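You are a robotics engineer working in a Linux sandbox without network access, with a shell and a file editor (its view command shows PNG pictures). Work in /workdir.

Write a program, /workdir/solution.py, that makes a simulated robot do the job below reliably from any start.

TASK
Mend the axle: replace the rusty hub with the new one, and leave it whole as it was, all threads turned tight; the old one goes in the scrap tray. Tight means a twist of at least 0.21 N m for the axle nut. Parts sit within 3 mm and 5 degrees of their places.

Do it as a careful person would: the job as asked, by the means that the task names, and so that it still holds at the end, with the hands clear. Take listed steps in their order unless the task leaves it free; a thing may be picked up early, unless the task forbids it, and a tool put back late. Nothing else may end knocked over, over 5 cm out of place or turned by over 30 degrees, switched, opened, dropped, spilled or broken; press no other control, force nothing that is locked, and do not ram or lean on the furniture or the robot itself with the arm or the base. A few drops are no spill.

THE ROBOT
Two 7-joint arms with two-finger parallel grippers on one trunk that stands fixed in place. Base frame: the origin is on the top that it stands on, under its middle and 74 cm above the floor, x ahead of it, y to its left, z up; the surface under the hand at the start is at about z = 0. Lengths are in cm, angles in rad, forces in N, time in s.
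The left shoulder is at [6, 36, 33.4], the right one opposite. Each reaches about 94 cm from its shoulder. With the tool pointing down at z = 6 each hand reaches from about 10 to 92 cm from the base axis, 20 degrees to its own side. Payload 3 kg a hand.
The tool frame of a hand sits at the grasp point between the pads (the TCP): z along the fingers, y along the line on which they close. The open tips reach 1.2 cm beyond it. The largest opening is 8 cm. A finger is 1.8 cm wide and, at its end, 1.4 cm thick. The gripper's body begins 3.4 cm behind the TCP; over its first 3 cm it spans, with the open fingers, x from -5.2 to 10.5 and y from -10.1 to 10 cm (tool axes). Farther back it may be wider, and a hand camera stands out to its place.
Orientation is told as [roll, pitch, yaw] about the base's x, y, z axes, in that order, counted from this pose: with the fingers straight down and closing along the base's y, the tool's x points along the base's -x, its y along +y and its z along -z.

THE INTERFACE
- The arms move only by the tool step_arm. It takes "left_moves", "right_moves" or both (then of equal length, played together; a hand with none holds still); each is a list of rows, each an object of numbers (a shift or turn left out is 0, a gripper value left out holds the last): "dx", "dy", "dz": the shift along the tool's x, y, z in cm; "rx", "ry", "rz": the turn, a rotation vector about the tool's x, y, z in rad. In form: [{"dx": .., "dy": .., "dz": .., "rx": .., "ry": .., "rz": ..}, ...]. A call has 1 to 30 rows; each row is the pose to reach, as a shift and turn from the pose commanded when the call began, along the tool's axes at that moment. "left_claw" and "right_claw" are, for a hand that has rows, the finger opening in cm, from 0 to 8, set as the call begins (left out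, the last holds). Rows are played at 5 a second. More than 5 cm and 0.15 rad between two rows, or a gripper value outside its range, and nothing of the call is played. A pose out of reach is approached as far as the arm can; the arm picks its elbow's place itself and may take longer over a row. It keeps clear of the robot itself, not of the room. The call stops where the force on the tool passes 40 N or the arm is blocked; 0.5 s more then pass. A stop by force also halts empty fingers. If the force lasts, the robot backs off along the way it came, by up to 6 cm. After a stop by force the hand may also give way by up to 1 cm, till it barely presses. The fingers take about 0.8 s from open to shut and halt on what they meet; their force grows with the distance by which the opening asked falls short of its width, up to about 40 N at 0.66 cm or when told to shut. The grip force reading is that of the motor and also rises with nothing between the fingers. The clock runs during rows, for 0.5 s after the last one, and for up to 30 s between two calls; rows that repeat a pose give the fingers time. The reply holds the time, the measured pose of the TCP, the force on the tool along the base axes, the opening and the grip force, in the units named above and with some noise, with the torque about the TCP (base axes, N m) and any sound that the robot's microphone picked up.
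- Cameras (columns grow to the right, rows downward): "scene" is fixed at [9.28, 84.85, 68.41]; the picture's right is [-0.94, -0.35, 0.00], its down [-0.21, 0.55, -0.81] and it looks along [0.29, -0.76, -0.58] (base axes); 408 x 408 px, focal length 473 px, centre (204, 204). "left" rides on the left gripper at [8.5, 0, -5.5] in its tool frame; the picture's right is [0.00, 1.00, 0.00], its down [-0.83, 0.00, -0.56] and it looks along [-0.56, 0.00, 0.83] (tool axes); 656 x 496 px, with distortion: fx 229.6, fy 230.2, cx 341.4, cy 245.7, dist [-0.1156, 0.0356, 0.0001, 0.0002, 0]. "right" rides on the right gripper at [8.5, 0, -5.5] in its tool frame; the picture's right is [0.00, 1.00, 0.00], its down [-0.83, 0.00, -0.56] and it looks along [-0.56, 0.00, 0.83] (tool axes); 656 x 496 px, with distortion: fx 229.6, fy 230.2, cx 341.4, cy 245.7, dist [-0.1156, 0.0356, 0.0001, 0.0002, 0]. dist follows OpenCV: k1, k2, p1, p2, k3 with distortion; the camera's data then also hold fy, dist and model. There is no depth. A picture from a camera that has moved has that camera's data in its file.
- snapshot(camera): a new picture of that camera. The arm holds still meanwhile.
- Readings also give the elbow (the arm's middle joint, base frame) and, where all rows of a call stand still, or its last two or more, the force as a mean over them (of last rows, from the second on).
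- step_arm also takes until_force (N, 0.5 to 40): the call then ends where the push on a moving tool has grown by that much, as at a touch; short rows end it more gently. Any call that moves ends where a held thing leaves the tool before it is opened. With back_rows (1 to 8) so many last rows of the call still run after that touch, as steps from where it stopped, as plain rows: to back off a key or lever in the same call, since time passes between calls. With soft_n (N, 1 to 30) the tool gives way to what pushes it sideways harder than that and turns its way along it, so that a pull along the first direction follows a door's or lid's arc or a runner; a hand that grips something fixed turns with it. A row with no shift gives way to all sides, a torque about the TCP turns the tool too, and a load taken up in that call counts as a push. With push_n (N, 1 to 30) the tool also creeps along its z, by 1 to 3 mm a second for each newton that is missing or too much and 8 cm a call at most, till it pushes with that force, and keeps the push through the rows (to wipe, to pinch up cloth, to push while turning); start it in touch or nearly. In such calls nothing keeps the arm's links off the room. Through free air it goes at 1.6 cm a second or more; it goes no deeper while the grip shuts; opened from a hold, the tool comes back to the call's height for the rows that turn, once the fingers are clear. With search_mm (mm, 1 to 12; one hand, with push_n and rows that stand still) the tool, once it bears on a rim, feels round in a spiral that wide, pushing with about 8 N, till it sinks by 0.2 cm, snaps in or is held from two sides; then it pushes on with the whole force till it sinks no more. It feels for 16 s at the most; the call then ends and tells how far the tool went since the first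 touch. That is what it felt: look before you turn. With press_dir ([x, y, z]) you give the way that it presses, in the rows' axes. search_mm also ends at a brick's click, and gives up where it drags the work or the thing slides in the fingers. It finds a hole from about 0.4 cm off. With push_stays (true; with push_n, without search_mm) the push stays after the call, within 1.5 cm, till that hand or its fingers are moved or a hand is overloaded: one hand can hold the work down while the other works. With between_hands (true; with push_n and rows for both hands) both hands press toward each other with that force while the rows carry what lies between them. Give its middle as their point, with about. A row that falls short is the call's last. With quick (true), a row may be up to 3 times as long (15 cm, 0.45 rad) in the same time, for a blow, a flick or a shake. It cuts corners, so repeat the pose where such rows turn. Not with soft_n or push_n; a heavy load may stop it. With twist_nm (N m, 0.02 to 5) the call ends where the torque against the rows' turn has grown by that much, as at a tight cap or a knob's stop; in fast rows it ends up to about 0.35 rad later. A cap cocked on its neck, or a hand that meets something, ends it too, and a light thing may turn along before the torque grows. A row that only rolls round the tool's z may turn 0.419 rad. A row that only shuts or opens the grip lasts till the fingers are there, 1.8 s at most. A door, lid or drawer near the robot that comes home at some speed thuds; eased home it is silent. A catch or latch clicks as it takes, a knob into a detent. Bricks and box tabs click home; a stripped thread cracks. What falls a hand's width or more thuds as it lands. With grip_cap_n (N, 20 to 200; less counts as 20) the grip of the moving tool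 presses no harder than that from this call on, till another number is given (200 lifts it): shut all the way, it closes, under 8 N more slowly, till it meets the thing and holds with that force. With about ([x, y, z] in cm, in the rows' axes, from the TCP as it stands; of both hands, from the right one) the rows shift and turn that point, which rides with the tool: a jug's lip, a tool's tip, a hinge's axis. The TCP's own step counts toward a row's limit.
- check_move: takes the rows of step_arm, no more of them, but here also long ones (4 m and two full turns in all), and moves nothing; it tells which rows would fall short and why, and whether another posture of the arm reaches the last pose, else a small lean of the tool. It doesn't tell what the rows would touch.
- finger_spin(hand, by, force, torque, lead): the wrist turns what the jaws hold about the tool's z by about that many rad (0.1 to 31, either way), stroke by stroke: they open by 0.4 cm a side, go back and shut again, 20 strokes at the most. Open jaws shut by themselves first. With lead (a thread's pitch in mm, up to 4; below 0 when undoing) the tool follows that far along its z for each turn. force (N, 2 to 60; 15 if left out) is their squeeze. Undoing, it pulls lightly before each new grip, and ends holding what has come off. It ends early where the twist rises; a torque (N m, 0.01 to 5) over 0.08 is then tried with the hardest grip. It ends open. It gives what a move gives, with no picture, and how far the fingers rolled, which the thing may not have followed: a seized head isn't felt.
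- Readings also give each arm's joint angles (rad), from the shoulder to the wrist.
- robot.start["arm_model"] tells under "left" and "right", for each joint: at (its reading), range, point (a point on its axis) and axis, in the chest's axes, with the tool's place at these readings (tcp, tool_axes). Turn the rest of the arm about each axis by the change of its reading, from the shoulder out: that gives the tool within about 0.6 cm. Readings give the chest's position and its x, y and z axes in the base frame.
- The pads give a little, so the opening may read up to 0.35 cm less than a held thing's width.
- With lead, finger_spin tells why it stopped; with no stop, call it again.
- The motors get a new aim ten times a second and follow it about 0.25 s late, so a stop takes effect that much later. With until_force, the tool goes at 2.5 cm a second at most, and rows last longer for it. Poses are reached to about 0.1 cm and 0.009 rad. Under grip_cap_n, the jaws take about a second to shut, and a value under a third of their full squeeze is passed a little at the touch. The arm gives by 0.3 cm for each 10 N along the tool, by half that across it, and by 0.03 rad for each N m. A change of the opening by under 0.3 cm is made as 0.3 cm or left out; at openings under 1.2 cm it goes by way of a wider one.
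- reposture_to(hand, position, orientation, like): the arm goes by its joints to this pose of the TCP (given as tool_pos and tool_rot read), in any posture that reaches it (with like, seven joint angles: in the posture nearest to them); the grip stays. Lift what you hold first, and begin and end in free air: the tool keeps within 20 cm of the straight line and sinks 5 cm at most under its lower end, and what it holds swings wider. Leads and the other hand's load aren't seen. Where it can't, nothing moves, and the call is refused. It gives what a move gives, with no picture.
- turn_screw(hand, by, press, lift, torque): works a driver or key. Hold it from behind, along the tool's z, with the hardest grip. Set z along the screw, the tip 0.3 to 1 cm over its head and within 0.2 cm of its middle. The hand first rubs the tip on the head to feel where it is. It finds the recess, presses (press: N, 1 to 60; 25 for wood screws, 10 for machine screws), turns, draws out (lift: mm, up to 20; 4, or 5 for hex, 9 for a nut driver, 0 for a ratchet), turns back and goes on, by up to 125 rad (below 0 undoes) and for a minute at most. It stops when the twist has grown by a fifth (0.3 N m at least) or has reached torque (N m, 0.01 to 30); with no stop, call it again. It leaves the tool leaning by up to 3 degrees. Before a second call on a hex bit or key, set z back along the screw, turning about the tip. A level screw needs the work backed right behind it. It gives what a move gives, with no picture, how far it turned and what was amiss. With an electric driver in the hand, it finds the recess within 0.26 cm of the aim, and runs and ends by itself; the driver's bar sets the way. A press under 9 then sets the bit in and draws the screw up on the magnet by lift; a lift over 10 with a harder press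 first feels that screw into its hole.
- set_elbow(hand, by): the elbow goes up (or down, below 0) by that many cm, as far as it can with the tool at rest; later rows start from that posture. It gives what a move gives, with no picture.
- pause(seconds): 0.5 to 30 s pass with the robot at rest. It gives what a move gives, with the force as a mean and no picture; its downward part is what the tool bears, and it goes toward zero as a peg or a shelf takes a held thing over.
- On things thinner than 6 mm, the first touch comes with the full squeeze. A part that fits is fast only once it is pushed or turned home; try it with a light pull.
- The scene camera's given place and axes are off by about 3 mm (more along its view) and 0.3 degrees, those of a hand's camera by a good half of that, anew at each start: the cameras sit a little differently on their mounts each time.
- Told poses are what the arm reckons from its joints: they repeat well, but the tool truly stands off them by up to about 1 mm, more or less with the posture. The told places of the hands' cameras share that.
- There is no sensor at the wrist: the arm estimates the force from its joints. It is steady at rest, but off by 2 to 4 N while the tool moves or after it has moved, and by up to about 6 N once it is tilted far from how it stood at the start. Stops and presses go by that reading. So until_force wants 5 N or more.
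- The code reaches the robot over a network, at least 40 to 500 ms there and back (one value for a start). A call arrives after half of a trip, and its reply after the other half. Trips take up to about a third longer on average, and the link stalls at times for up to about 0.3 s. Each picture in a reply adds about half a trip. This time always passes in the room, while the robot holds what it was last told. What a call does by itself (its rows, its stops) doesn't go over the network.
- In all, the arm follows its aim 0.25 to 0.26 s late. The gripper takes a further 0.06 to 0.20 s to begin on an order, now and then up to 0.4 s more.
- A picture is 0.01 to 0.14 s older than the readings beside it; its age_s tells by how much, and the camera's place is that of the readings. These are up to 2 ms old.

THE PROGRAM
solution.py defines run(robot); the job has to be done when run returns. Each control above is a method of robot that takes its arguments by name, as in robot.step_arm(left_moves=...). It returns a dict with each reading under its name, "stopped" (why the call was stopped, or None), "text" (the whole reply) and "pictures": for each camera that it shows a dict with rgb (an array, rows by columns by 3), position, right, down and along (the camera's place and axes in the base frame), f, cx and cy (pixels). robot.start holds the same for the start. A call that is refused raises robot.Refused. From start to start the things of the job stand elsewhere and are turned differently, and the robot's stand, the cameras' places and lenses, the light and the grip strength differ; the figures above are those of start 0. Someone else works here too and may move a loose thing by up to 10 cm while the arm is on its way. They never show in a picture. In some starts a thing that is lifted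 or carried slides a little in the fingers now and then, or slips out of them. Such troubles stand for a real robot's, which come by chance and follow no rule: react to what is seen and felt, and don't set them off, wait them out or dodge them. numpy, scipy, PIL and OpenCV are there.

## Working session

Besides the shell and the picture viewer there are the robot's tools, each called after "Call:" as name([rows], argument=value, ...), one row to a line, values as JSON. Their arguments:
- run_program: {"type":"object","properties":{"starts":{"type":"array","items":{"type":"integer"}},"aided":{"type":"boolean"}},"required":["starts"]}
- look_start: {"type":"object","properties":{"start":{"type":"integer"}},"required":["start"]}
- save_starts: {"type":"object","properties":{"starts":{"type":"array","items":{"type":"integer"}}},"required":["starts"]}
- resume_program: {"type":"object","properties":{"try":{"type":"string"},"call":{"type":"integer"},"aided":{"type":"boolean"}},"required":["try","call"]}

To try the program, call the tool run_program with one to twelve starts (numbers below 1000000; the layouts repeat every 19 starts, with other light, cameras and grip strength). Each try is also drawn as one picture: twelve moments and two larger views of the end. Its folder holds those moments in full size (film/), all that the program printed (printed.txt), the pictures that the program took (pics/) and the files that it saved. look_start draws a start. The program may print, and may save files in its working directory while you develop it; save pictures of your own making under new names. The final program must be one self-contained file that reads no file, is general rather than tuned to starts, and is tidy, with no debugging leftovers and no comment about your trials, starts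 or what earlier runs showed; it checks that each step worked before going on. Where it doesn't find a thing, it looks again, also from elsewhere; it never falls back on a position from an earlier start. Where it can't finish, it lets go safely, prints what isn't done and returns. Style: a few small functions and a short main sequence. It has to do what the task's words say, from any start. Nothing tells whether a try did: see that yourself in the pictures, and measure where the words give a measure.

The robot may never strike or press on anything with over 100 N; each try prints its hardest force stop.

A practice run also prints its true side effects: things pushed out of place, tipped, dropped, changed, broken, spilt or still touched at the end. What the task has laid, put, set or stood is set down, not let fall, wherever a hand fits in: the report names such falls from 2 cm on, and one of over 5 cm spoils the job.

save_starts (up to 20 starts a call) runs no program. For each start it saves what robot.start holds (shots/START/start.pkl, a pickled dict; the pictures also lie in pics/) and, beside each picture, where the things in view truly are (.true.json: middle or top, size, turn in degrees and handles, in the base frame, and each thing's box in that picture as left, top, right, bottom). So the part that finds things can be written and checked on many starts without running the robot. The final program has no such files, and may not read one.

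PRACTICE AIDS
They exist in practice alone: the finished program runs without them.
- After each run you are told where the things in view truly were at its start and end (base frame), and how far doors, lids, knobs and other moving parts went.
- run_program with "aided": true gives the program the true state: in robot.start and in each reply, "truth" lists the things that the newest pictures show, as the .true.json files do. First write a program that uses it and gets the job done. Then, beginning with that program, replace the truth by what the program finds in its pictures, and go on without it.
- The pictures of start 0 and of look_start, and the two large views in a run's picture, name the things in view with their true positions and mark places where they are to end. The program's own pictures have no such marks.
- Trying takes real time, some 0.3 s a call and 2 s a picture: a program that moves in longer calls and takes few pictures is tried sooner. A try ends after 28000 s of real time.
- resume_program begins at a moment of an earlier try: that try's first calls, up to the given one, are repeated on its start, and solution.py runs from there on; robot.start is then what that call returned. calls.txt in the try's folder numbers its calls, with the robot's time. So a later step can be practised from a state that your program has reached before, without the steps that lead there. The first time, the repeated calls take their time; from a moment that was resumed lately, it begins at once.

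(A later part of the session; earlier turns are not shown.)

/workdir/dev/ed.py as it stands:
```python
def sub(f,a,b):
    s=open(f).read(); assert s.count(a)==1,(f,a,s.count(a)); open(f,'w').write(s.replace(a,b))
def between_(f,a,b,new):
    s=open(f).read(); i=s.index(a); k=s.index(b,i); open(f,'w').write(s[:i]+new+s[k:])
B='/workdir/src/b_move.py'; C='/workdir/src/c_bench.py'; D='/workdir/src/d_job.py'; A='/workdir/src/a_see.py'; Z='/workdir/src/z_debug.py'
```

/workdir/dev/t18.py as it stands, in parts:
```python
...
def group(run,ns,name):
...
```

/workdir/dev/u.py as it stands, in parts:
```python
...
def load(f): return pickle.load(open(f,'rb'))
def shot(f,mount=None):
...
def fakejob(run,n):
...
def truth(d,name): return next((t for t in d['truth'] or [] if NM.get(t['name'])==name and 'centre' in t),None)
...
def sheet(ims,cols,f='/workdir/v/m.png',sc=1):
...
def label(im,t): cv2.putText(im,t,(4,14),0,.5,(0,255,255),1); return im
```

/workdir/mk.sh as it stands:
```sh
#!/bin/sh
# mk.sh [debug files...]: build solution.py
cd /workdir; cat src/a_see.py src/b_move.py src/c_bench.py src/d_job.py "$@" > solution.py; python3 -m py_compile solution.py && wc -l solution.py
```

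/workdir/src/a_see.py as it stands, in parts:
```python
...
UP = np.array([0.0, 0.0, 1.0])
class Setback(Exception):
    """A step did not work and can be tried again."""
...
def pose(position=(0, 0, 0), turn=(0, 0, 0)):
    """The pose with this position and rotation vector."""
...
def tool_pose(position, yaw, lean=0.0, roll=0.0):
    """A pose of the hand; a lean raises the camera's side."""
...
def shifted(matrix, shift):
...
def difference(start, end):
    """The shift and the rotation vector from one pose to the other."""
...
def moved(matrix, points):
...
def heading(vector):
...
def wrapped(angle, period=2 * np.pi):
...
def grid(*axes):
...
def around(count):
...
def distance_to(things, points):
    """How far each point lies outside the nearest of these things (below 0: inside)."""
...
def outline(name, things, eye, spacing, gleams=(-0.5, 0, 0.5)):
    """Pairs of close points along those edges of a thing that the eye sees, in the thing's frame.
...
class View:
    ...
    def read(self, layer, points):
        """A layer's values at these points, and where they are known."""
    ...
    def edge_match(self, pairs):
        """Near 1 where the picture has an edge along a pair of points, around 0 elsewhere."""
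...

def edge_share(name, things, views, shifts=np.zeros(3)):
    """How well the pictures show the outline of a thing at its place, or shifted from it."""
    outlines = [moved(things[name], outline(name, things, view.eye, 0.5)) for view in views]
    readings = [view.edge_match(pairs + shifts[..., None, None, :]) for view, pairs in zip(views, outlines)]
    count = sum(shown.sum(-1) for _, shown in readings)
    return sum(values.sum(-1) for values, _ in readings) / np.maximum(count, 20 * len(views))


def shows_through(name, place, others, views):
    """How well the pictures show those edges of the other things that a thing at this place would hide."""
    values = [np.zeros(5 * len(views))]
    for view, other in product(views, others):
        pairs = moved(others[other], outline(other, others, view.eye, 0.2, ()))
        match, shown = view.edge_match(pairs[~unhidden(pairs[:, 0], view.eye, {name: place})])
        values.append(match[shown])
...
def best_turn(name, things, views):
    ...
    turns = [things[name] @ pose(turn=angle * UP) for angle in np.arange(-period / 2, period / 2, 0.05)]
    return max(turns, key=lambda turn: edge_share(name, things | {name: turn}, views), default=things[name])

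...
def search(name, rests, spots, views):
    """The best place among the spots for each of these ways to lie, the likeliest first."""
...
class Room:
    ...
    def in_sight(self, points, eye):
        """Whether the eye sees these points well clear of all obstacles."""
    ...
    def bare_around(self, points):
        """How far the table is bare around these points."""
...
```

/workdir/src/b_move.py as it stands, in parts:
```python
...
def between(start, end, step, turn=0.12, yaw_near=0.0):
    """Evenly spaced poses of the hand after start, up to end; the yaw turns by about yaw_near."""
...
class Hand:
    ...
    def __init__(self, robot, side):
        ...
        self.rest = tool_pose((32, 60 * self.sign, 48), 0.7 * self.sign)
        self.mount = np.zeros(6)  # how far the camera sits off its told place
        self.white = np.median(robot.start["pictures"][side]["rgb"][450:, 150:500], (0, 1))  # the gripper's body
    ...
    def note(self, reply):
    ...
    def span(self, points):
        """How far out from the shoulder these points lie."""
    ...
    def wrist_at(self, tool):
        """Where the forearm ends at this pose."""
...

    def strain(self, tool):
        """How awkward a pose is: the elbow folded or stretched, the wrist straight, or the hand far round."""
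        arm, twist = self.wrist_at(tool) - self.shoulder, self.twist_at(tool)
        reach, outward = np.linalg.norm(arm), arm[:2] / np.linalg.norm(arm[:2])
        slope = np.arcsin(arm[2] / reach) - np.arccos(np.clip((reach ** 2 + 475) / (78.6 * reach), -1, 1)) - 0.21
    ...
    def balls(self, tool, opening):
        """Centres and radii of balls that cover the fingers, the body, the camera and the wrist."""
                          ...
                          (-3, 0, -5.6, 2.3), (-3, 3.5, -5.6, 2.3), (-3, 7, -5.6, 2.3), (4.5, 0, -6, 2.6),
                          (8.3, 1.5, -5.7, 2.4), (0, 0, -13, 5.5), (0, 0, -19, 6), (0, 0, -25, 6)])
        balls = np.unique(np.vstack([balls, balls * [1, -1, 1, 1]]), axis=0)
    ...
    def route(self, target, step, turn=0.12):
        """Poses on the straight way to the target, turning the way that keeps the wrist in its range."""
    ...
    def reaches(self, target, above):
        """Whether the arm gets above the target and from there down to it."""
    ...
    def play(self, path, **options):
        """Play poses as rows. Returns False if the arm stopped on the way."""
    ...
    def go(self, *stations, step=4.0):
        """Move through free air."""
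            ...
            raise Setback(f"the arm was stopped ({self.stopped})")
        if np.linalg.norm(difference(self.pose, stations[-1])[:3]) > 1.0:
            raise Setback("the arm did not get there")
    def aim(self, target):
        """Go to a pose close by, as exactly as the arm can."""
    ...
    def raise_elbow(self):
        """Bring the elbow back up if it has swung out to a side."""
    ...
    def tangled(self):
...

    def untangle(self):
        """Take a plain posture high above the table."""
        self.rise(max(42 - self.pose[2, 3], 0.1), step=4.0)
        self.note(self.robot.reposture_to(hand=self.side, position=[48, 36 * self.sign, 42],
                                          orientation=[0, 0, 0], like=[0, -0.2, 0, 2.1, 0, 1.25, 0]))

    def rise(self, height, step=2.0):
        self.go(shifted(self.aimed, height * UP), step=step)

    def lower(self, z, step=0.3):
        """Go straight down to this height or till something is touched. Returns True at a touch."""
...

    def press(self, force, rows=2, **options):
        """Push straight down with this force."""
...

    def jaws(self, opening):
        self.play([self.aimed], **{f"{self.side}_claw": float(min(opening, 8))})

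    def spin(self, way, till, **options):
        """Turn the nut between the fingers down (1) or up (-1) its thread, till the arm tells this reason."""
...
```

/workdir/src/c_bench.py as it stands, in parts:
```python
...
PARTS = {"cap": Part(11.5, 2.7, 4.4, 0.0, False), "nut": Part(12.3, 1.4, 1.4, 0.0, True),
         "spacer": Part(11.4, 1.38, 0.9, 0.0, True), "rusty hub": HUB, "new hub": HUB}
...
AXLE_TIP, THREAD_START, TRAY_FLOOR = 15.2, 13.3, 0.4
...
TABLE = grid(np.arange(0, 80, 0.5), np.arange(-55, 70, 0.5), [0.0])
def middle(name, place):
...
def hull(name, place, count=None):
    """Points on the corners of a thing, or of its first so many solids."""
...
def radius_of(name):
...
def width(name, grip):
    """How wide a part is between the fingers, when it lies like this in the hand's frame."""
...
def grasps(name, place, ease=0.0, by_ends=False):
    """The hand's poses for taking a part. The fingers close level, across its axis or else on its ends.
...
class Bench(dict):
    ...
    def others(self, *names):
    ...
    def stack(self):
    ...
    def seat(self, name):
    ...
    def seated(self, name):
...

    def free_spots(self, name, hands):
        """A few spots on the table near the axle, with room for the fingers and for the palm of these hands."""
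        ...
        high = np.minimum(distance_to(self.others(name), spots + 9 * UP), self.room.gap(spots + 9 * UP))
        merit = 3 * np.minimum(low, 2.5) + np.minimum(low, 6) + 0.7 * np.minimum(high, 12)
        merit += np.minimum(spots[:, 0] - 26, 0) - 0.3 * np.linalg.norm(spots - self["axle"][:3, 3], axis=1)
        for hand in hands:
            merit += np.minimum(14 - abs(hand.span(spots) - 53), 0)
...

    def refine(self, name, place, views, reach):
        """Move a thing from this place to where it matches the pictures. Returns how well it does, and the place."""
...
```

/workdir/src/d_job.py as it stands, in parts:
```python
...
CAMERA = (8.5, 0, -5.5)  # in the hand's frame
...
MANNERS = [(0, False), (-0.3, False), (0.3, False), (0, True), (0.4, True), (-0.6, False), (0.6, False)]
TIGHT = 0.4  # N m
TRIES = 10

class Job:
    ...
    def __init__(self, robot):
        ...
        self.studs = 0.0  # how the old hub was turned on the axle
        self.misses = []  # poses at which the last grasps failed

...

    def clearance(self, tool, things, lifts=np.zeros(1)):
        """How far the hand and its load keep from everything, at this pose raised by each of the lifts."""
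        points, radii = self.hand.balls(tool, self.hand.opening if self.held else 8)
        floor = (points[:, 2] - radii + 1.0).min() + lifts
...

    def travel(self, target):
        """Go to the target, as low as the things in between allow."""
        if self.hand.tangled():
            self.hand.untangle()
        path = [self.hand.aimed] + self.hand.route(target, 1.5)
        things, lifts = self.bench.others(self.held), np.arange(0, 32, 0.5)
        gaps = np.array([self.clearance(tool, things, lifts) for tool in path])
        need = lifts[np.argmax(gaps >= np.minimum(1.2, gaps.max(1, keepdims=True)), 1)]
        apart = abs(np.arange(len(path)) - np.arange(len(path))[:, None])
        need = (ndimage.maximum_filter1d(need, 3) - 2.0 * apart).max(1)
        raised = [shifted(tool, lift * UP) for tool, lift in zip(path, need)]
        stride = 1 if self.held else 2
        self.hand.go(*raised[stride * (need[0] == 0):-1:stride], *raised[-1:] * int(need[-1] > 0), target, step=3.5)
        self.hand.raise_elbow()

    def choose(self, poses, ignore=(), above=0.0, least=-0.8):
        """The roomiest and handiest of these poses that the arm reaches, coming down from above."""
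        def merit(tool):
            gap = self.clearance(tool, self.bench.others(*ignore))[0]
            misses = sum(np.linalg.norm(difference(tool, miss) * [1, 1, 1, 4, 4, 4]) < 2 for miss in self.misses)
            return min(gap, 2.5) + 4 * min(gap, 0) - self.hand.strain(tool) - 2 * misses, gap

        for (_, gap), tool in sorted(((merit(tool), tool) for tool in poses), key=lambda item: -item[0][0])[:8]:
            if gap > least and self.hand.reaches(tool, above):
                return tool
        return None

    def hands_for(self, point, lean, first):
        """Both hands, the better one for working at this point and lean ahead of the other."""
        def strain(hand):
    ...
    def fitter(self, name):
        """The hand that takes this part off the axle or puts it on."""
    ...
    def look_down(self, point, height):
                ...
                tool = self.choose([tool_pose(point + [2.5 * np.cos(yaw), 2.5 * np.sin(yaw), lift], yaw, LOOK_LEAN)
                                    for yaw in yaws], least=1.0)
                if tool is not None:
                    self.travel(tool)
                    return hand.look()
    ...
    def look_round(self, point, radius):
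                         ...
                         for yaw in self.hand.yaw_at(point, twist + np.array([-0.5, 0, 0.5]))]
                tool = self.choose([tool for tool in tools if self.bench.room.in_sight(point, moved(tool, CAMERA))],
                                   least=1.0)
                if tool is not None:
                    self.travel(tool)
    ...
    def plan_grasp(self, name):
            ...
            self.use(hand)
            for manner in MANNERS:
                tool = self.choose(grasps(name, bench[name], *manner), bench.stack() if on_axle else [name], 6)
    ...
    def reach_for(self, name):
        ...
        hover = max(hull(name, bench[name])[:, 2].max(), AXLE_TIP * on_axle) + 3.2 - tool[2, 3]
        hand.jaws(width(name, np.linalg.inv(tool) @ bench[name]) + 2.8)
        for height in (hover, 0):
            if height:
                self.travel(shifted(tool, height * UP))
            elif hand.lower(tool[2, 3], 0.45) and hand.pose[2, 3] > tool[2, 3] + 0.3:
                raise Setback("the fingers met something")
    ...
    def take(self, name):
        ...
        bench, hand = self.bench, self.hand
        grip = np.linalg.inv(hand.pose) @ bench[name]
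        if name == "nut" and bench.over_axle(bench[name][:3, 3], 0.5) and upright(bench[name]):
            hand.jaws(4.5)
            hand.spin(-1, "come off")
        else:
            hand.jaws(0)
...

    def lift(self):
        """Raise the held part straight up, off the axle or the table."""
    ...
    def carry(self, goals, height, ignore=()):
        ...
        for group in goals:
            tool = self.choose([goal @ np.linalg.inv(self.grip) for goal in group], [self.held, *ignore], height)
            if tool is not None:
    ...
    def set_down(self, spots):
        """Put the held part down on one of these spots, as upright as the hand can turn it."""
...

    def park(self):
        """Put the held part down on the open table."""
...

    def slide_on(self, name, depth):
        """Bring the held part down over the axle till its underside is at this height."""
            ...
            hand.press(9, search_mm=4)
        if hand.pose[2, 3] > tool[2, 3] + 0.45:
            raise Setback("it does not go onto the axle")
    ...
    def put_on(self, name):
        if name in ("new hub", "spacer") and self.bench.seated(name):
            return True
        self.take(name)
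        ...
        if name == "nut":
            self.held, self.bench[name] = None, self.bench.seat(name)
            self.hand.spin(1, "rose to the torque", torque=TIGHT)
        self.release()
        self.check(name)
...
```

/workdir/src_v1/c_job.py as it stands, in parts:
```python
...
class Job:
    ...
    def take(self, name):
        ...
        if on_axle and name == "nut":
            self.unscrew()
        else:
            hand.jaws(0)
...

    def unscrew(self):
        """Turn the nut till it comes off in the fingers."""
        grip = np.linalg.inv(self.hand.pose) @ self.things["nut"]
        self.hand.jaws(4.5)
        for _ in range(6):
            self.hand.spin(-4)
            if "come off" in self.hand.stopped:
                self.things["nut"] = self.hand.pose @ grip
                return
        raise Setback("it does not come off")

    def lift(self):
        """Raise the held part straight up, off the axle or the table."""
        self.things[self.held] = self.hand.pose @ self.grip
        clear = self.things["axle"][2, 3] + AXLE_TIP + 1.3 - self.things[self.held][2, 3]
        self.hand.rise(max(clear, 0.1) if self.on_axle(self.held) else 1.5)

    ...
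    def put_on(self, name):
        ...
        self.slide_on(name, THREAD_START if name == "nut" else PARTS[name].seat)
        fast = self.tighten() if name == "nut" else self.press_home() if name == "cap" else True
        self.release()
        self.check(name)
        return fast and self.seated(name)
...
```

```bash
cd /workdir && python3 - <<'E'
import re,glob,numpy as np,pickle
np.set_printoptions(precision=2,suppress=True,linewidth=200)
st=pickle.load(open('/workdir/shots/0/start.pkl','rb')); m=st['arm_model']['left']
for k in ('at','range','point','axis','tcp'): print(k,np.array(m[k]).round(2).tolist())
out=[]
for f in sorted(glob.glob('runs/03[1-9]_*/log.txt')+glob.glob('runs/02[6-8]_*/log.txt')):
    prev=None
    for l in open(f):
        q=re.search(r' q \[([^]]*)\]',l); q=np.array(q.group(1).split(),float) if q else None
        if ' set_' in l and 'by=' in l and q is not None: out.append((None if prev is None else (float(prev[1]),float(prev[2])),(float(q[1]),float(q[2]))))
        if ' step' in l or ' set_' in l: prev=q
print(len(out)); print([o for o in out if o[0]]); print([o[1] for o in out if not o[0]])
E
```

```text
at [-0.3, -0.51, 0.03, 2.53, 0.02, 1.12, -0.28]
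range [[-2.86, 2.86], [-1.73, 1.73], [-2.86, 2.86], [0.1, 3.04], [-2.86, 2.86], [-0.58, 3.12], [-3.65, 2.08]]
point [[6.0, 36.0, 0.0], [6.0, 36.0, 0.0], [-8.62, 31.48, 27.65], [-1.66, 33.39, 31.64], [34.98, 43.89, 22.14], [34.98, 43.89, 22.14], [43.42, 46.34, 11.43]]
axis [[0.0, 0.0, -1.0], [-0.3, 0.96, 0.0], [0.46, 0.14, -0.87], [-0.27, 0.96, 0.01], [-0.86, -0.25, 0.44], [-0.28, 0.96, -0.0], [0.0, 0.0, 1.0]]
tcp [43.42, 46.33, 1.43]
89
[((-0.5, 1.1), (-0.3, 0.7)), ((0.7, 0.9), (0.3, 0.3)), ((-1.1, 1.6), (-0.2, 1.0)), ((-0.8, 0.5), (-0.7, 0.3)), ((1.1, 0.9), (0.8, 0.4)), ((-0.7, 2.6), (-0.6, 2.8)), ((0.8, 1.0), (0.5, 0.4)), ((-0.7, -0.4), (-0.7, -0.2)), ((0.5, 0.8), (0.4, 0.4)), ((0.6, 0.8), (0.5, 0.5)), ((0.5, 0.7), (0.4, 0.3)), ((0.5, 0.8), (0.3, 0.2)), ((-0.9, -0.7), (-0.7, -0.2)), ((0.5, 0.9), (0.4, 0.6)), ((0.7, 0.9), (0.4, 0.3)), ((-0.8, -0.4), (-0.8, -0.3)), ((-0.8, -0.4), (-0.7, -0.2)), ((0.6, 1.2), (0.3, 0.8)), ((0.4, 1.2), (0.2, 0.9)), ((0.9, 1.4), (0.9, 1.4)), ((1.1, 1.5), (0.3, 0.9)), ((0.4, 1.0), (0.2, 0.5)), ((-0.7, 2.5), (-0.6, 2.8)), ((-0.7, -0.4), (-0.6, -0.0)), ((0.5, 1.0), (0.4, 0.7)), ((0.4, 0.8), (0.4, 0.6)), ((0.4, 0.9), (0.3, 0.4)), ((0.6, 1.0), (0.3, 0.2)), ((-0.8, 1.2), (-0.4, 0.6)), ((-0.5, 1.8), (-0.4, 1.7)), ((-0.8, 1.1), (-0.8, 1.1)), ((-0.8, 1.0), (-0.8, 1.0)), ((-0.5, 0.9), (-0.4, 0.6)), ((-1.2, 1.3), (-1.2, 1.3)), ((-0.7, 2.6), (-0.6, 2.8)), ((-0.6, 0.6), (-0.5, 0.1)), ((-0.5, 0.6), (-0.5, 0.1)), ((-0.4, -0.7), (-0.4, -0.6)), ((-0.5, 1.0), (-0.4, 0.8)), ((1.0, 0.7), (0.8, 0.4)), ((0.8, 0.5), (0.8, 0.2)), ((-1.0, 1.2), (-1.0, 1.2)), ((-0.6, 1.1), (-0.4, 0.2)), ((0.8, 0.5), (0.7, 0.2)), ((0.5, 0.8), (0.3, 0.5)), ((-0.4, 1.4), (-0.4, 1.4)), ((-0.9, 0.9), (-0.6, 0.1)), ((-0.9, -0.7), (-0.7, -0.2)), ((0.5, 0.9), (0.4, 0.7))]
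[(0.4, 0.4), (0.7, 0.7), (0.4, 0.4), (-0.7, -0.3), (-0.7, 1.7), (-0.7, -0.3), (0.5, 0.4), (-0.3, 0.6), (-0.5, 2.7), (-0.7, -0.2), (0.6, 0.3), (0.5, 0.4), (-0.7, -0.1), (0.5, 0.6), (-0.2, 1.4), (-0.3, 2.2), (0.6, 0.4), (-0.2, 0.1), (-0.7, -0.2), (-0.6, -0.4), (0.4, 0.1), (-0.6, -0.1), (-0.6, -0.1), (-0.7, -0.3), (0.6, 0.5), (0.3, 0.5), (0.3, 0.6), (-0.7, -0.3), (0.5, 0.6), (0.5, 0.5), (-0.3, 1.0), (-0.4, -0.1), (-0.6, 0.9), (-0.4, 1.5), (0.5, 0.4), (-0.4, 0.7), (0.4, 0.4), (-0.6, 0.5), (-0.2, 2.0), (0.4, 0.4)]
```

```bash
cd /workdir && cp -r src src_v3 && cat > /tmp/e.py <<'E'
exec(open('/workdir/dev/ed.py').read())
# --- seeing
between_(A,'def edge_share','def shows_through','''def edge_share(name, things, views, shifts=np.zeros(3), least=20):
    """How well the pictures show the outline of a thing at its place, or shifted from it.

    It counts for less where fewer than least points of it are seen in a picture.
    """
    outlines = [moved(things[name], outline(name, things, view.eye, 0.5)) for view in views]
    readings = [view.edge_match(pairs + shifts[..., None, None, :]) for view, pairs in zip(views, outlines)]
    count = sum(shown.sum(-1) for _, shown in readings)
    return sum(values.sum(-1) for values, _ in readings) / np.maximum(count, least * len(views))


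''')
sub(A,'''    return max(turns, key=lambda turn: edge_share(name, things | {name: turn}, views), default=things[name])''',
'''    return max(turns, key=lambda turn: edge_share(name, things | {name: turn}, views, least=500), default=things[name])''')
# --- the arm
sub(B,'''    def strain(self, tool):''','''    def stretch(self, tool):
        return np.linalg.norm(self.wrist_at(tool) - self.shoulder)

    def strain(self, tool):''')
sub(B,'''reach, outward = np.linalg.norm(arm), arm''','''reach, outward = self.stretch(tool), arm''')
sub(B,'''                          (8.3, 1.5, -5.7, 2.4), (0, 0, -13, 5.5), (0, 0, -19, 6), (0, 0, -25, 6)])''',
'''                          (1.6, 8.7, -4.9, 1.6), (-1.2, 8.7, -4.9, 1.6), (1.6, 5.6, -4.9, 1.6),
                          (8.3, 1.5, -5.7, 2.4), (0, 0, -13, 5.5), (0, 0, -19, 6), (0, 0, -25, 6)])''')
sub(B,'stations[-1])[:3]) > 1.0:','stations[-1])[:3]) > 1.5:')
between_(B,'    def untangle(self):','    def rise(','''    def untangle(self):
        """Take a plain posture high above the table, at a place where the upper arm stands straight up."""
        self.rise(max(self.plain[2, 3] - self.pose[2, 3], 0.1), step=4.0)
        self.play(self.route(self.plain, 4.0))
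        with suppress(self.robot.Refused):
            self.note(self.robot.reposture_to(hand=self.side, position=self.plain[:3, 3].tolist(),
                                              orientation=[0, 0, 0], like=[0, 0, 0, 1.8, 0, 1.35, 0]))

''')
sub(B,'''        self.mount = np.zeros(6)''','''        self.plain = tool_pose((60, 24 * self.sign, 43), 0)
        self.mount = np.zeros(6)''')
between_(B,'    def lower(self','    def press(','''    def feel(self, height, step=0.3):
        """Go straight up or down to this height, or till something is in the way. Returns True in that case."""
        path = between(self.aimed, shifted(self.aimed, (height - self.aimed[2, 3]) * UP), step)
        return not self.play(path + path[-1:], until_force=8)

''')
s=open(B).read(); s=s[:s.index('    def spin(')]+'''    def spin(self, way, goal, **options):
        """Turn the nut between the fingers some way down (1) or up (-1) its thread. Returns True at the goal."""
        self.note(self.robot.finger_spin(hand=self.side, by=25 * way, force=30, lead=1.5 * way, **options))
        if self.stopped and goal not in self.stopped:
            raise Setback(f"it does not turn as it should ({self.stopped})")
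        return bool(self.stopped)

    def tug(self):
        """Grip and pull lightly. Returns True if the thing comes along, else lets go of it."""
        start = self.aimed
        self.jaws(0)
        if not self.feel(start[2, 3] + 0.8, 0.1):
            return True
        self.jaws(self.opening + 1.6)
        self.aim(start)
        return False
'''; open(B,'w').write(s)
s=open(D).read().replace('hand.lower(','hand.feel('); open(D,'w').write(s)
# --- the bench
between_(C,'        merit = 3 * np.minimum(low','        for hand in hands','''        merit = 2 * np.minimum(low, 6) + np.minimum(high, 12) + 0.6 * np.minimum(spots[:, 0] - 26, 0)
        merit -= 0.15 * np.linalg.norm(spots - self["axle"][:3, 3], axis=1)
''')
# --- the job
sub(D,'self.hand.balls(tool, self.hand.opening if self.held else 8)','self.hand.balls(tool, min(self.hand.opening + SLACK * bool(self.held), 8))')
sub(D,'TIGHT = 0.4','SLACK = 2.8  # how much wider than a part the fingers open for it\nTIGHT = 0.4')
between_(D,'    def travel(self','    def hands_for','''    def travel(self, target):
        """Go to the target, as low as the things in between allow. Close to them the hand feels its way down."""
        hand, things, lifts = self.hand, self.bench.others(self.held), np.arange(0, 32, 0.5)
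        if hand.tangled() and not self.held:
            hand.untangle()
        path = [hand.aimed] + hand.route(target, 1.5)
        gaps = np.array([self.clearance(tool, things, lifts) for tool in path])
        need = lifts[np.argmax(gaps >= np.minimum(1.3, gaps.max(1, keepdims=True)), 1)]
        apart = abs(np.arange(len(path)) - np.arange(len(path))[:, None])
        arch = (ndimage.maximum_filter1d(need, 3) - 2.0 * apart).max(1)
        raised, stride = [shifted(tool, lift * UP) for tool, lift in zip(path, arch)], 1 if self.held else 2
        ending = [shifted(target, lift * UP) for lift in sorted({arch[-1], need[-1]}, reverse=True)]
        hand.go(*raised[stride * (arch[0] == 0):-1:stride], *ending, step=3.5)
        if need[-1] and hand.feel(target[2, 3], 0.45):
            raise Setback("the hand met something")
        hand.raise_elbow()

    def choose(self, poses, least, ignore=(), above=0.0):
        """The roomiest and handiest of these poses that has this clearance and is reached from above."""
        rated = []
        for tool in poses:
            gap = self.clearance(tool, self.bench.others(*ignore))[0]
            misses = sum(np.linalg.norm(difference(tool, miss) * [1, 1, 1, 4, 4, 4]) < 2 for miss in self.misses)
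            if gap > least and misses < 2:
                rated.append((min(gap, 2.5) + 4 * min(gap, 0) - self.hand.strain(tool) - 2 * misses, tool))
        rated.sort(key=lambda item: -item[0])
        return next((tool for _, tool in rated[:8] if self.hand.reaches(tool, above)), None)

''')
sub(D,'for yaw in yaws], least=1.0)','for yaw in yaws], 1.0)')
sub(D,'''                tool = self.choose([tool for tool in tools if self.bench.room.in_sight(point, moved(tool, CAMERA))],
                                   least=1.0)
''','''                tool = self.choose([tool for tool in tools if self.hand.stretch(tool) > 22
                                    and self.bench.room.in_sight(point, moved(tool, CAMERA))], 1.0)
''')
between_(D,'            for manner in MANNERS:','                if tool is not None:\n                    return tool, manner','''            hand.jaws(2 * radius_of(name) + SLACK)
            for least, manner in product((0.1, -0.8), MANNERS):
                tool = self.choose(grasps(name, bench[name], *manner), least, bench.stack() if on_axle else [name], 6)
''')
sub(D,'''        hand.jaws(width(name, np.linalg.inv(tool) @ bench[name]) + 2.8)
''','''        hand.jaws(width(name, np.linalg.inv(tool) @ bench[name]) + SLACK)
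''')
sub(B,'''    def jaws(self, opening):
        self.play([self.aimed], **{f"{self.side}_claw": float(min(opening, 8))})
''','''    def jaws(self, opening):
        if abs(min(opening, 8) - self.opening) > 0.3:
            self.play([self.aimed], **{f"{self.side}_claw": float(min(opening, 8))})
''')
sub(D,'''            hand.jaws(4.5)
            hand.spin(-1, "come off")
''','''            self.unscrew()
''')
sub(D,'''    def lift(self):''','''    def unscrew(self):
        """Turn the nut off its thread. Near the thread's end, a light pull tells whether it is free."""
        hand, top = self.hand, THREAD_START + PARTS["nut"].grip
        hand.jaws(4.5)
        for _ in range(SPINS):
            if (hand.pose[2, 3] > top - 0.3 and hand.tug()) or hand.spin(-1, "come off"):
                return
        raise Setback("it does not come off its thread")

    def tighten(self):
        """Turn the held nut down its thread till it is tight."""
        self.held, self.bench["nut"] = None, self.bench.seat("nut")
        if not any(self.hand.spin(1, "rose to the torque", torque=TIGHT) for _ in range(SPINS)):
            raise Setback("it does not get tight")

    def lift(self):''')
sub(D,'TRIES = 10','SPINS, TRIES = 6, 10')
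sub(D,'tool = self.choose([goal @ np.linalg.inv(self.grip) for goal in group], [self.held, *ignore], height)','tool = self.choose([goal @ np.linalg.inv(self.grip) for goal in group], -0.3, [self.held, *ignore], height)')
sub(D,'tool[2, 3] + 0.45:','tool[2, 3] + 0.9:')
sub(D,'''        if name in ("new hub", "spacer") and self.bench.seated(name):
''','''        if self.bench.seated(name) and name not in self.loose:
''')
sub(D,'''            self.held, self.bench[name] = None, self.bench.seat(name)
            self.hand.spin(1, "rose to the torque", torque=TIGHT)
''','''            self.tighten()
        self.loose.discard(name)
''')
sub(D,'''        self.misses = []  # poses''','''        self.loose = set()  # which of the nut and the cap have been undone
        self.misses = []  # poses''')
sub(D,'''        grip = np.linalg.inv(hand.pose) @ bench[name]
        if name''','''        grip = np.linalg.inv(hand.pose) @ bench[name]
        self.loose |= {name} & {"nut", "cap"}
        if name''')
E
python3 /tmp/e.py && ./mk.sh
cat > dev/t22.py <<'E'
exec(open('/workdir/dev/u.py').read())
import re
for run in sorted(glob.glob('/workdir/runs/033_*')):
    run=run.split('/')[-1]; fs=sorted(glob.glob(f'/workdir/runs/{run}/v*.pkl')); j,d=fakejob(run,int(fs[10][-7:-4])); b=j.bench; h=j.hand; out=[]
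    for n in ('cap','nut','spacer'):
        h.opening=2*radius_of(n)+2.8; s=next(b.free_spots(n,[h,h])); b[n]=pose(s)
        g=sorted(j.clearance(t,b.others(n))[0] for t in grasps(n,b[n])); out.append(f"{s[:2]} best {g[-1]:.1f} med {np.median(g):.1f}")
    print(run[4:],b['axle'][:2,3].round(),*out)
E
python3 dev/t22.py
```

```text
1218 solution.py
start77 [30.  9.] [48.5  7. ] best 2.7 med 1.0 [47.  -6.5] best 3.6 med 2.5 [ 42.  -16.5] best 3.5 med 2.5
start78 [35.  9.] [53.  2.] best 4.4 med 3.0 [26.  -6.5] best 2.2 med 1.3 [64.   6.5] best 1.2 med 0.4
start79 [30.  9.] [22.  -7.5] best 3.4 med 2.3 [45.   3.5] best -0.1 med -1.2 [ 21. -20.] best 2.5 med 1.6
start80 [35.  4.] [51. -9.] best 5.0 med 2.6 [19.5 -5.5] best 2.9 med 1.6 [41. 55.] best 3.5 med 1.7
start81 [28.  6.] [45. 35.] best 7.3 med 4.0 [58.  29.5] best 2.1 med 1.1 [ 42.5 -19. ] best 1.4 med -0.1
start82 [30.  9.] [47.   0.5] best 3.9 med 2.4 [ 47.  -13.5] best 3.1 med 2.1 [40.  -6.5] best 1.7 med 0.4
start84 [35. 14.] [52.5  8. ] best 3.5 med 2.0 [52.5 -6. ] best 3.1 med 2.2 [62.5  0. ] best 3.4 med 1.8
start86 [35.  4.] [52.5 -2.5] best 6.5 med 2.6 [ 44.  -12.5] best 2.0 med 1.5 [61.   7.5] best 3.3 med 1.4
start91 [35.  4.] [ 25. -12.] best 3.3 med 2.8 [51.5 -8. ] best -0.8 med -0.9 [41.5 52.5] best 3.5 med 1.5
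start92 [35.  9.] [53.5  6.5] best 4.3 med 2.7 [65.5  9.5] best 2.4 med 0.7 [58.5 -4.5] best 3.3 med 1.2
start93 [35.  4.] [ 25. -12.] best 4.0 med 3.0 [ 29. -25.] best 3.4 med 2.0 [40.5 19. ] best -0.1 med -1.7
start94 [30.  4.] [44.  50.5] best 5.5 med 1.7 [ 18. -12.] best 3.5 med 2.0 [58.5 51.5] best 3.0 med 1.4
```

```bash
cd /workdir && cat > dev/t23.py <<'E'
exec(open('/workdir/dev/u.py').read())
ims=[]
for r in (79,91,93,94,81,82):
    run=f'033_start{r}'; fs=sorted(glob.glob(f'/workdir/runs/{run}/v*.pkl')); j,d=fakejob(run,int(fs[10][-7:-4])); b=j.bench; h=j.hand
    R=b.room; H=(R.gaps==0).sum(2); im=np.zeros(H.shape+(3,),np.uint8); im[R.bare>0]=(120,80,40); im[H>0]=np.c_[0*H[H>0],H[H>0]*8,255+0*H[H>0]]
    cells=grid(np.arange(92),np.arange(130),[0.2])+R.CORNER
    for z in (0.2,2): im[(distance_to(b,cells+[0,0,z-.2])<0.3).reshape(92,130)]=(200,200,200)
    sp=h.span(cells).reshape(92,130); im[(abs(sp-39)<.5)|(abs(sp-67)<.5)]=(0,120,0)
    for n in ('cap','nut','spacer'):
        s=next(b.free_spots(n,[h,h])); b[n]=pose(s); p=(s-R.CORNER).astype(int); cv2.circle(im,(int(p[1]),int(p[0])),2,(255,0,255),-1)
    ims.append(label(cv2.resize(im[::-1,::-1],None,fx=3.2,fy=3.2,interpolation=0),str(r)))
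sheet(ims,3)
E
python3 dev/t23.py
```

```text
(no output)
```

View /workdir/v/m.png

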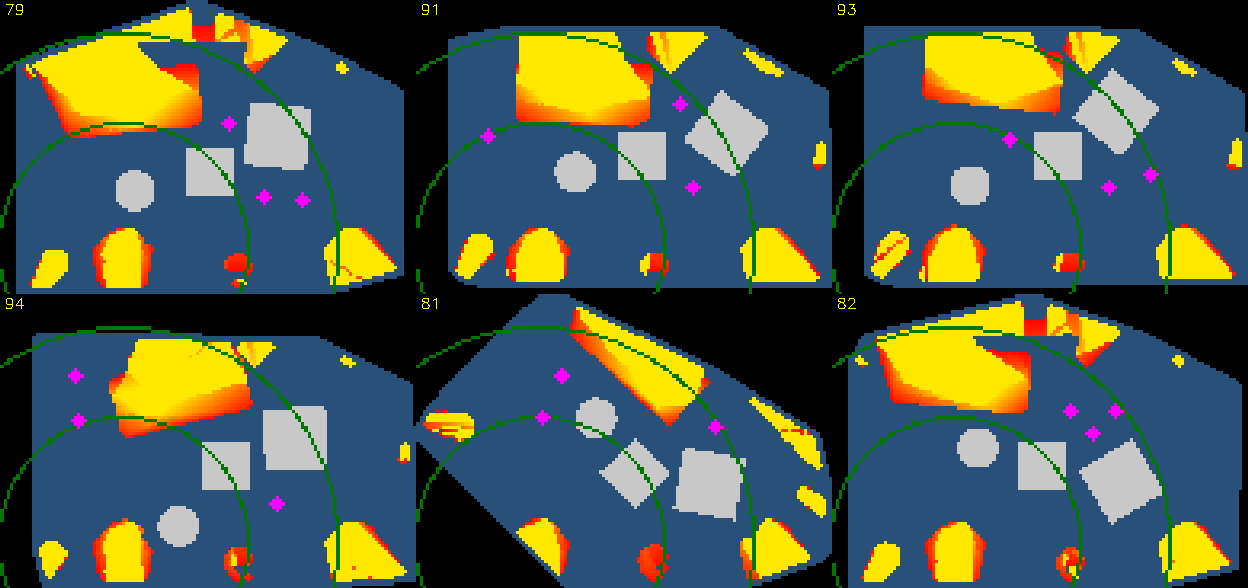

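```bash
cd /workdir && cat > /tmp/e.py <<'E'
exec(open('/workdir/dev/ed.py').read())
between_(C,'    def free_spots','    def refine','')
between_(D,'    def clearance(self','    def travel(self','''    def clearance(self, tool, things, shifts=np.zeros((1, 3))):
        """How far the hand and its load keep from everything, at this pose moved by each of the shifts."""
        points, radii = self.hand.balls(tool, min(self.hand.opening + SLACK * bool(self.held), 8))
        floor = (points[:, 2] - radii + 1.0).min() + shifts[:, 2]
        if self.held:
            load = hull(self.held, tool @ self.grip)[::2]
            points, radii = np.vstack([points, load]), np.r_[radii, np.zeros(len(load))]
        points = points + shifts[:, None]
        gaps = np.minimum(distance_to(things, points), self.bench.room.gap(points) - 1) - radii
        return np.minimum(gaps.min(1), 3 * floor)

''')
sub(D,'self.clearance(tool, things, lifts) for tool in path','self.clearance(tool, things, lifts[:, None] * UP) for tool in path')
between_(D,'    def park(self):','    def slide_on','''    def free_spots(self):
        """A few spots on the table with room to put the held part down and to take it again, the best first."""
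        name, bench, axle = self.held, self.bench, self.bench["axle"][:3, 3]
        spots = TABLE[::7][bench.room.bare_around(TABLE[::7]) > radius_of(name) + 3]
        spots = spots[distance_to(bench.others(name), spots) > radius_of(name) + 3]
        gaps = [self.clearance(tool_pose(axle + PARTS[name].grip * UP, yaw, PARTS[name].lean), bench.others(name),
                               spots - axle) for yaw in around(8)]
        merit = np.minimum(np.sort(gaps, 0)[-5:], 2.5).sum(0) + 0.5 * np.minimum(bench.room.bare_around(spots), 12)
        merit += 0.5 * np.minimum(spots[:, 0] - 26, 0) - 0.12 * np.linalg.norm(spots - axle, axis=1)
        for hand in (self.hand, self.fitter(name)):
            merit += np.minimum(15 - abs(hand.span(spots) - 53), 0)
        for _ in range(4):
            best = spots[merit.argmax()]
            merit[np.linalg.norm(spots - best, axis=1) < 8] = -np.inf
            yield best

    def park(self):
        self.set_down(self.free_spots())

''')
E
python3 /tmp/e.py && ./mk.sh
cat > dev/t22.py <<'E'
exec(open('/workdir/dev/u.py').read())
for run in sorted(glob.glob('/workdir/runs/033_*')):
    run=run.split('/')[-1]; fs=sorted(glob.glob(f'/workdir/runs/{run}/v*.pkl')); j,d=fakejob(run,int(fs[10][-7:-4])); b=j.bench; h=j.hand; out=[]
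    for n in ('cap','nut','spacer','new hub'):
        j.held=n; j.grip=np.linalg.inv(grasps(n,pose())[0]); h.opening=min(5.2,2*radius_of(n)); t0=time.time(); s=next(j.free_spots()); dt=time.time()-t0; b[n]=pose(s); j.held=None; h.opening+=2.8
        g=sorted(j.clearance(t,b.others(n))[0] for t in grasps(n,b[n])); out.append(f"{s[:2]} {g[-1]:.1f}/{np.median(g):.1f}")
    print(run[4:],b['axle'][:2,3].round(),*out,f'{dt:.1f}s')
E
python3 dev/t22.py
cat > dev/t24.py <<'E'
exec(open('/workdir/dev/u.py').read())
res=[]
for f in sorted(glob.glob('/workdir/runs/033_*/v*.pkl')+glob.glob('/workdir/runs/031_*/v*.pkl')+glob.glob('/workdir/runs/030_*/v*.pkl')):
    d=load(f); n=d.get('who')
    if not n or 'hub' not in n or d['held'] or n not in d['things'] or not (d['stack'][-1:] in (['take'],['check'])): continue
    t=truth(d,n)
    if not t or np.linalg.norm(middle(n,d['things'][n])-t['centre'])>.6: continue
    d=shot(f); th=d['things']; e=[]
    turns=[th[n] @ pose(turn=a*UP) for a in np.arange(-.785,.785,.05)]
    for least in (20,500):
        p=max(turns,key=lambda u: edge_share(n,th|{n:u},[d['view']],least=least)); e.append(abs(np.degrees(wrapped(heading(p[:3,0])-np.radians(t['yaw']),np.pi/2))))
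    res.append(e)
    if max(e)>5: print(f[14:],n,np.round(e),d['tool'][2,3].round(1))
print(len(res),(np.array(res)>5).sum(0))
E
python3 dev/t24.py
```

```text
1219 solution.py
start77 [30.  9.] [40.  -6.5] 3.1/2.6 [49.   4.5] 3.6/2.2 [54.5 -2. ] 3.5/2.9 [ 45.  -17.5] 7.6/3.5 0.6s
start78 [35.  9.] [51.5  2.5] 3.8/1.8 [22.5 -6.5] 3.6/2.8 [39.5 55.5] 3.5/2.9 [59. -7.] 2.1/1.1 0.6s
start79 [30.  9.] [23.5 -8. ] 3.0/2.2 [ 25.5 -28.5] 3.0/2.2 [ 19.5 -19.5] 3.0/1.3 [35.  60.5] 5.7/2.6 0.4s
start80 [35.  4.] [ 46.5 -11. ] 3.2/2.8 [19.  -6.5] 2.8/2.4 [39.  54.5] 3.5/2.9 [38.5 22. ] 1.5/1.2 0.5s
start81 [28.  6.] [44. 33.] 5.8/2.7 [58. 33.] 2.9/2.8 [55.5 42. ] 3.5/3.0 [43.5 18. ] 5.4/1.4 0.3s
start82 [30.  9.] [46.5 -0.5] 4.2/3.0 [ 51.  -12.5] 3.6/2.2 [38.5 57. ] 3.5/2.2 [ 46.5 -25. ] 4.5/2.1 0.5s
start84 [35. 14.] [51.5  6. ] 4.2/2.3 [53.5 -7.5] 2.9/2.3 [60. -5.] 3.4/2.0 [36.5 60. ] 4.8/3.3 0.6s
start86 [35.  4.] [ 44.5 -11.5] 3.8/2.4 [54.   0.5] 3.6/2.6 [59.5 -6. ] 3.5/3.2 [16.5 -4.5] 4.8/2.6 0.5s
start91 [35.  4.] [ 26.5 -12.5] 3.1/2.4 [40. 53.] 3.6/2.5 [47.  56.5] 3.5/2.3 [16.5 -4.5] 1.8/1.3 0.5s
start92 [35.  9.] [51.5  2.5] 4.5/1.7 [62.5  7. ] 3.1/1.3 [22.5 -6.5] 3.4/1.5 [59. -7.] 2.4/1.1 0.7s
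start93 [35.  4.] [ 26.5 -12.5] 3.7/2.5 [ 28.5 -26. ] 3.6/2.6 [42. 50.] 3.5/2.7 [16.5 -4.5] 2.1/1.3 0.6s
start94 [30.  4.] [ 20.5 -14. ] 4.0/2.4 [42.5 51. ] 3.6/2.7 [49.  53.5] 3.4/2.5 [60.5 52. ] 5.4/3.2 0.4s
030_start57/v036.pkl new hub [45.  1.] 4.8
030_start59/v037.pkl new hub [26.  0.] 4.8
033_start78/v104.pkl rusty hub [39.  1.] 8.9
033_start84/v095.pkl rusty hub [36.  1.] 11.0
033_start84/v106.pkl rusty hub [41.  2.] 8.8
033_start86/v094.pkl rusty hub [35.  1.] 11.0
033_start91/v092.pkl rusty hub [40.  0.] 11.0
033_start92/v093.pkl rusty hub [44.  2.] 11.0
033_start92/v106.pkl rusty hub [43.  0.] 8.8
033_start94/v096.pkl rusty hub [39.  2.] 11.0
033_start94/v165.pkl new hub [36.  2.] 4.8
81 [11  0]
```

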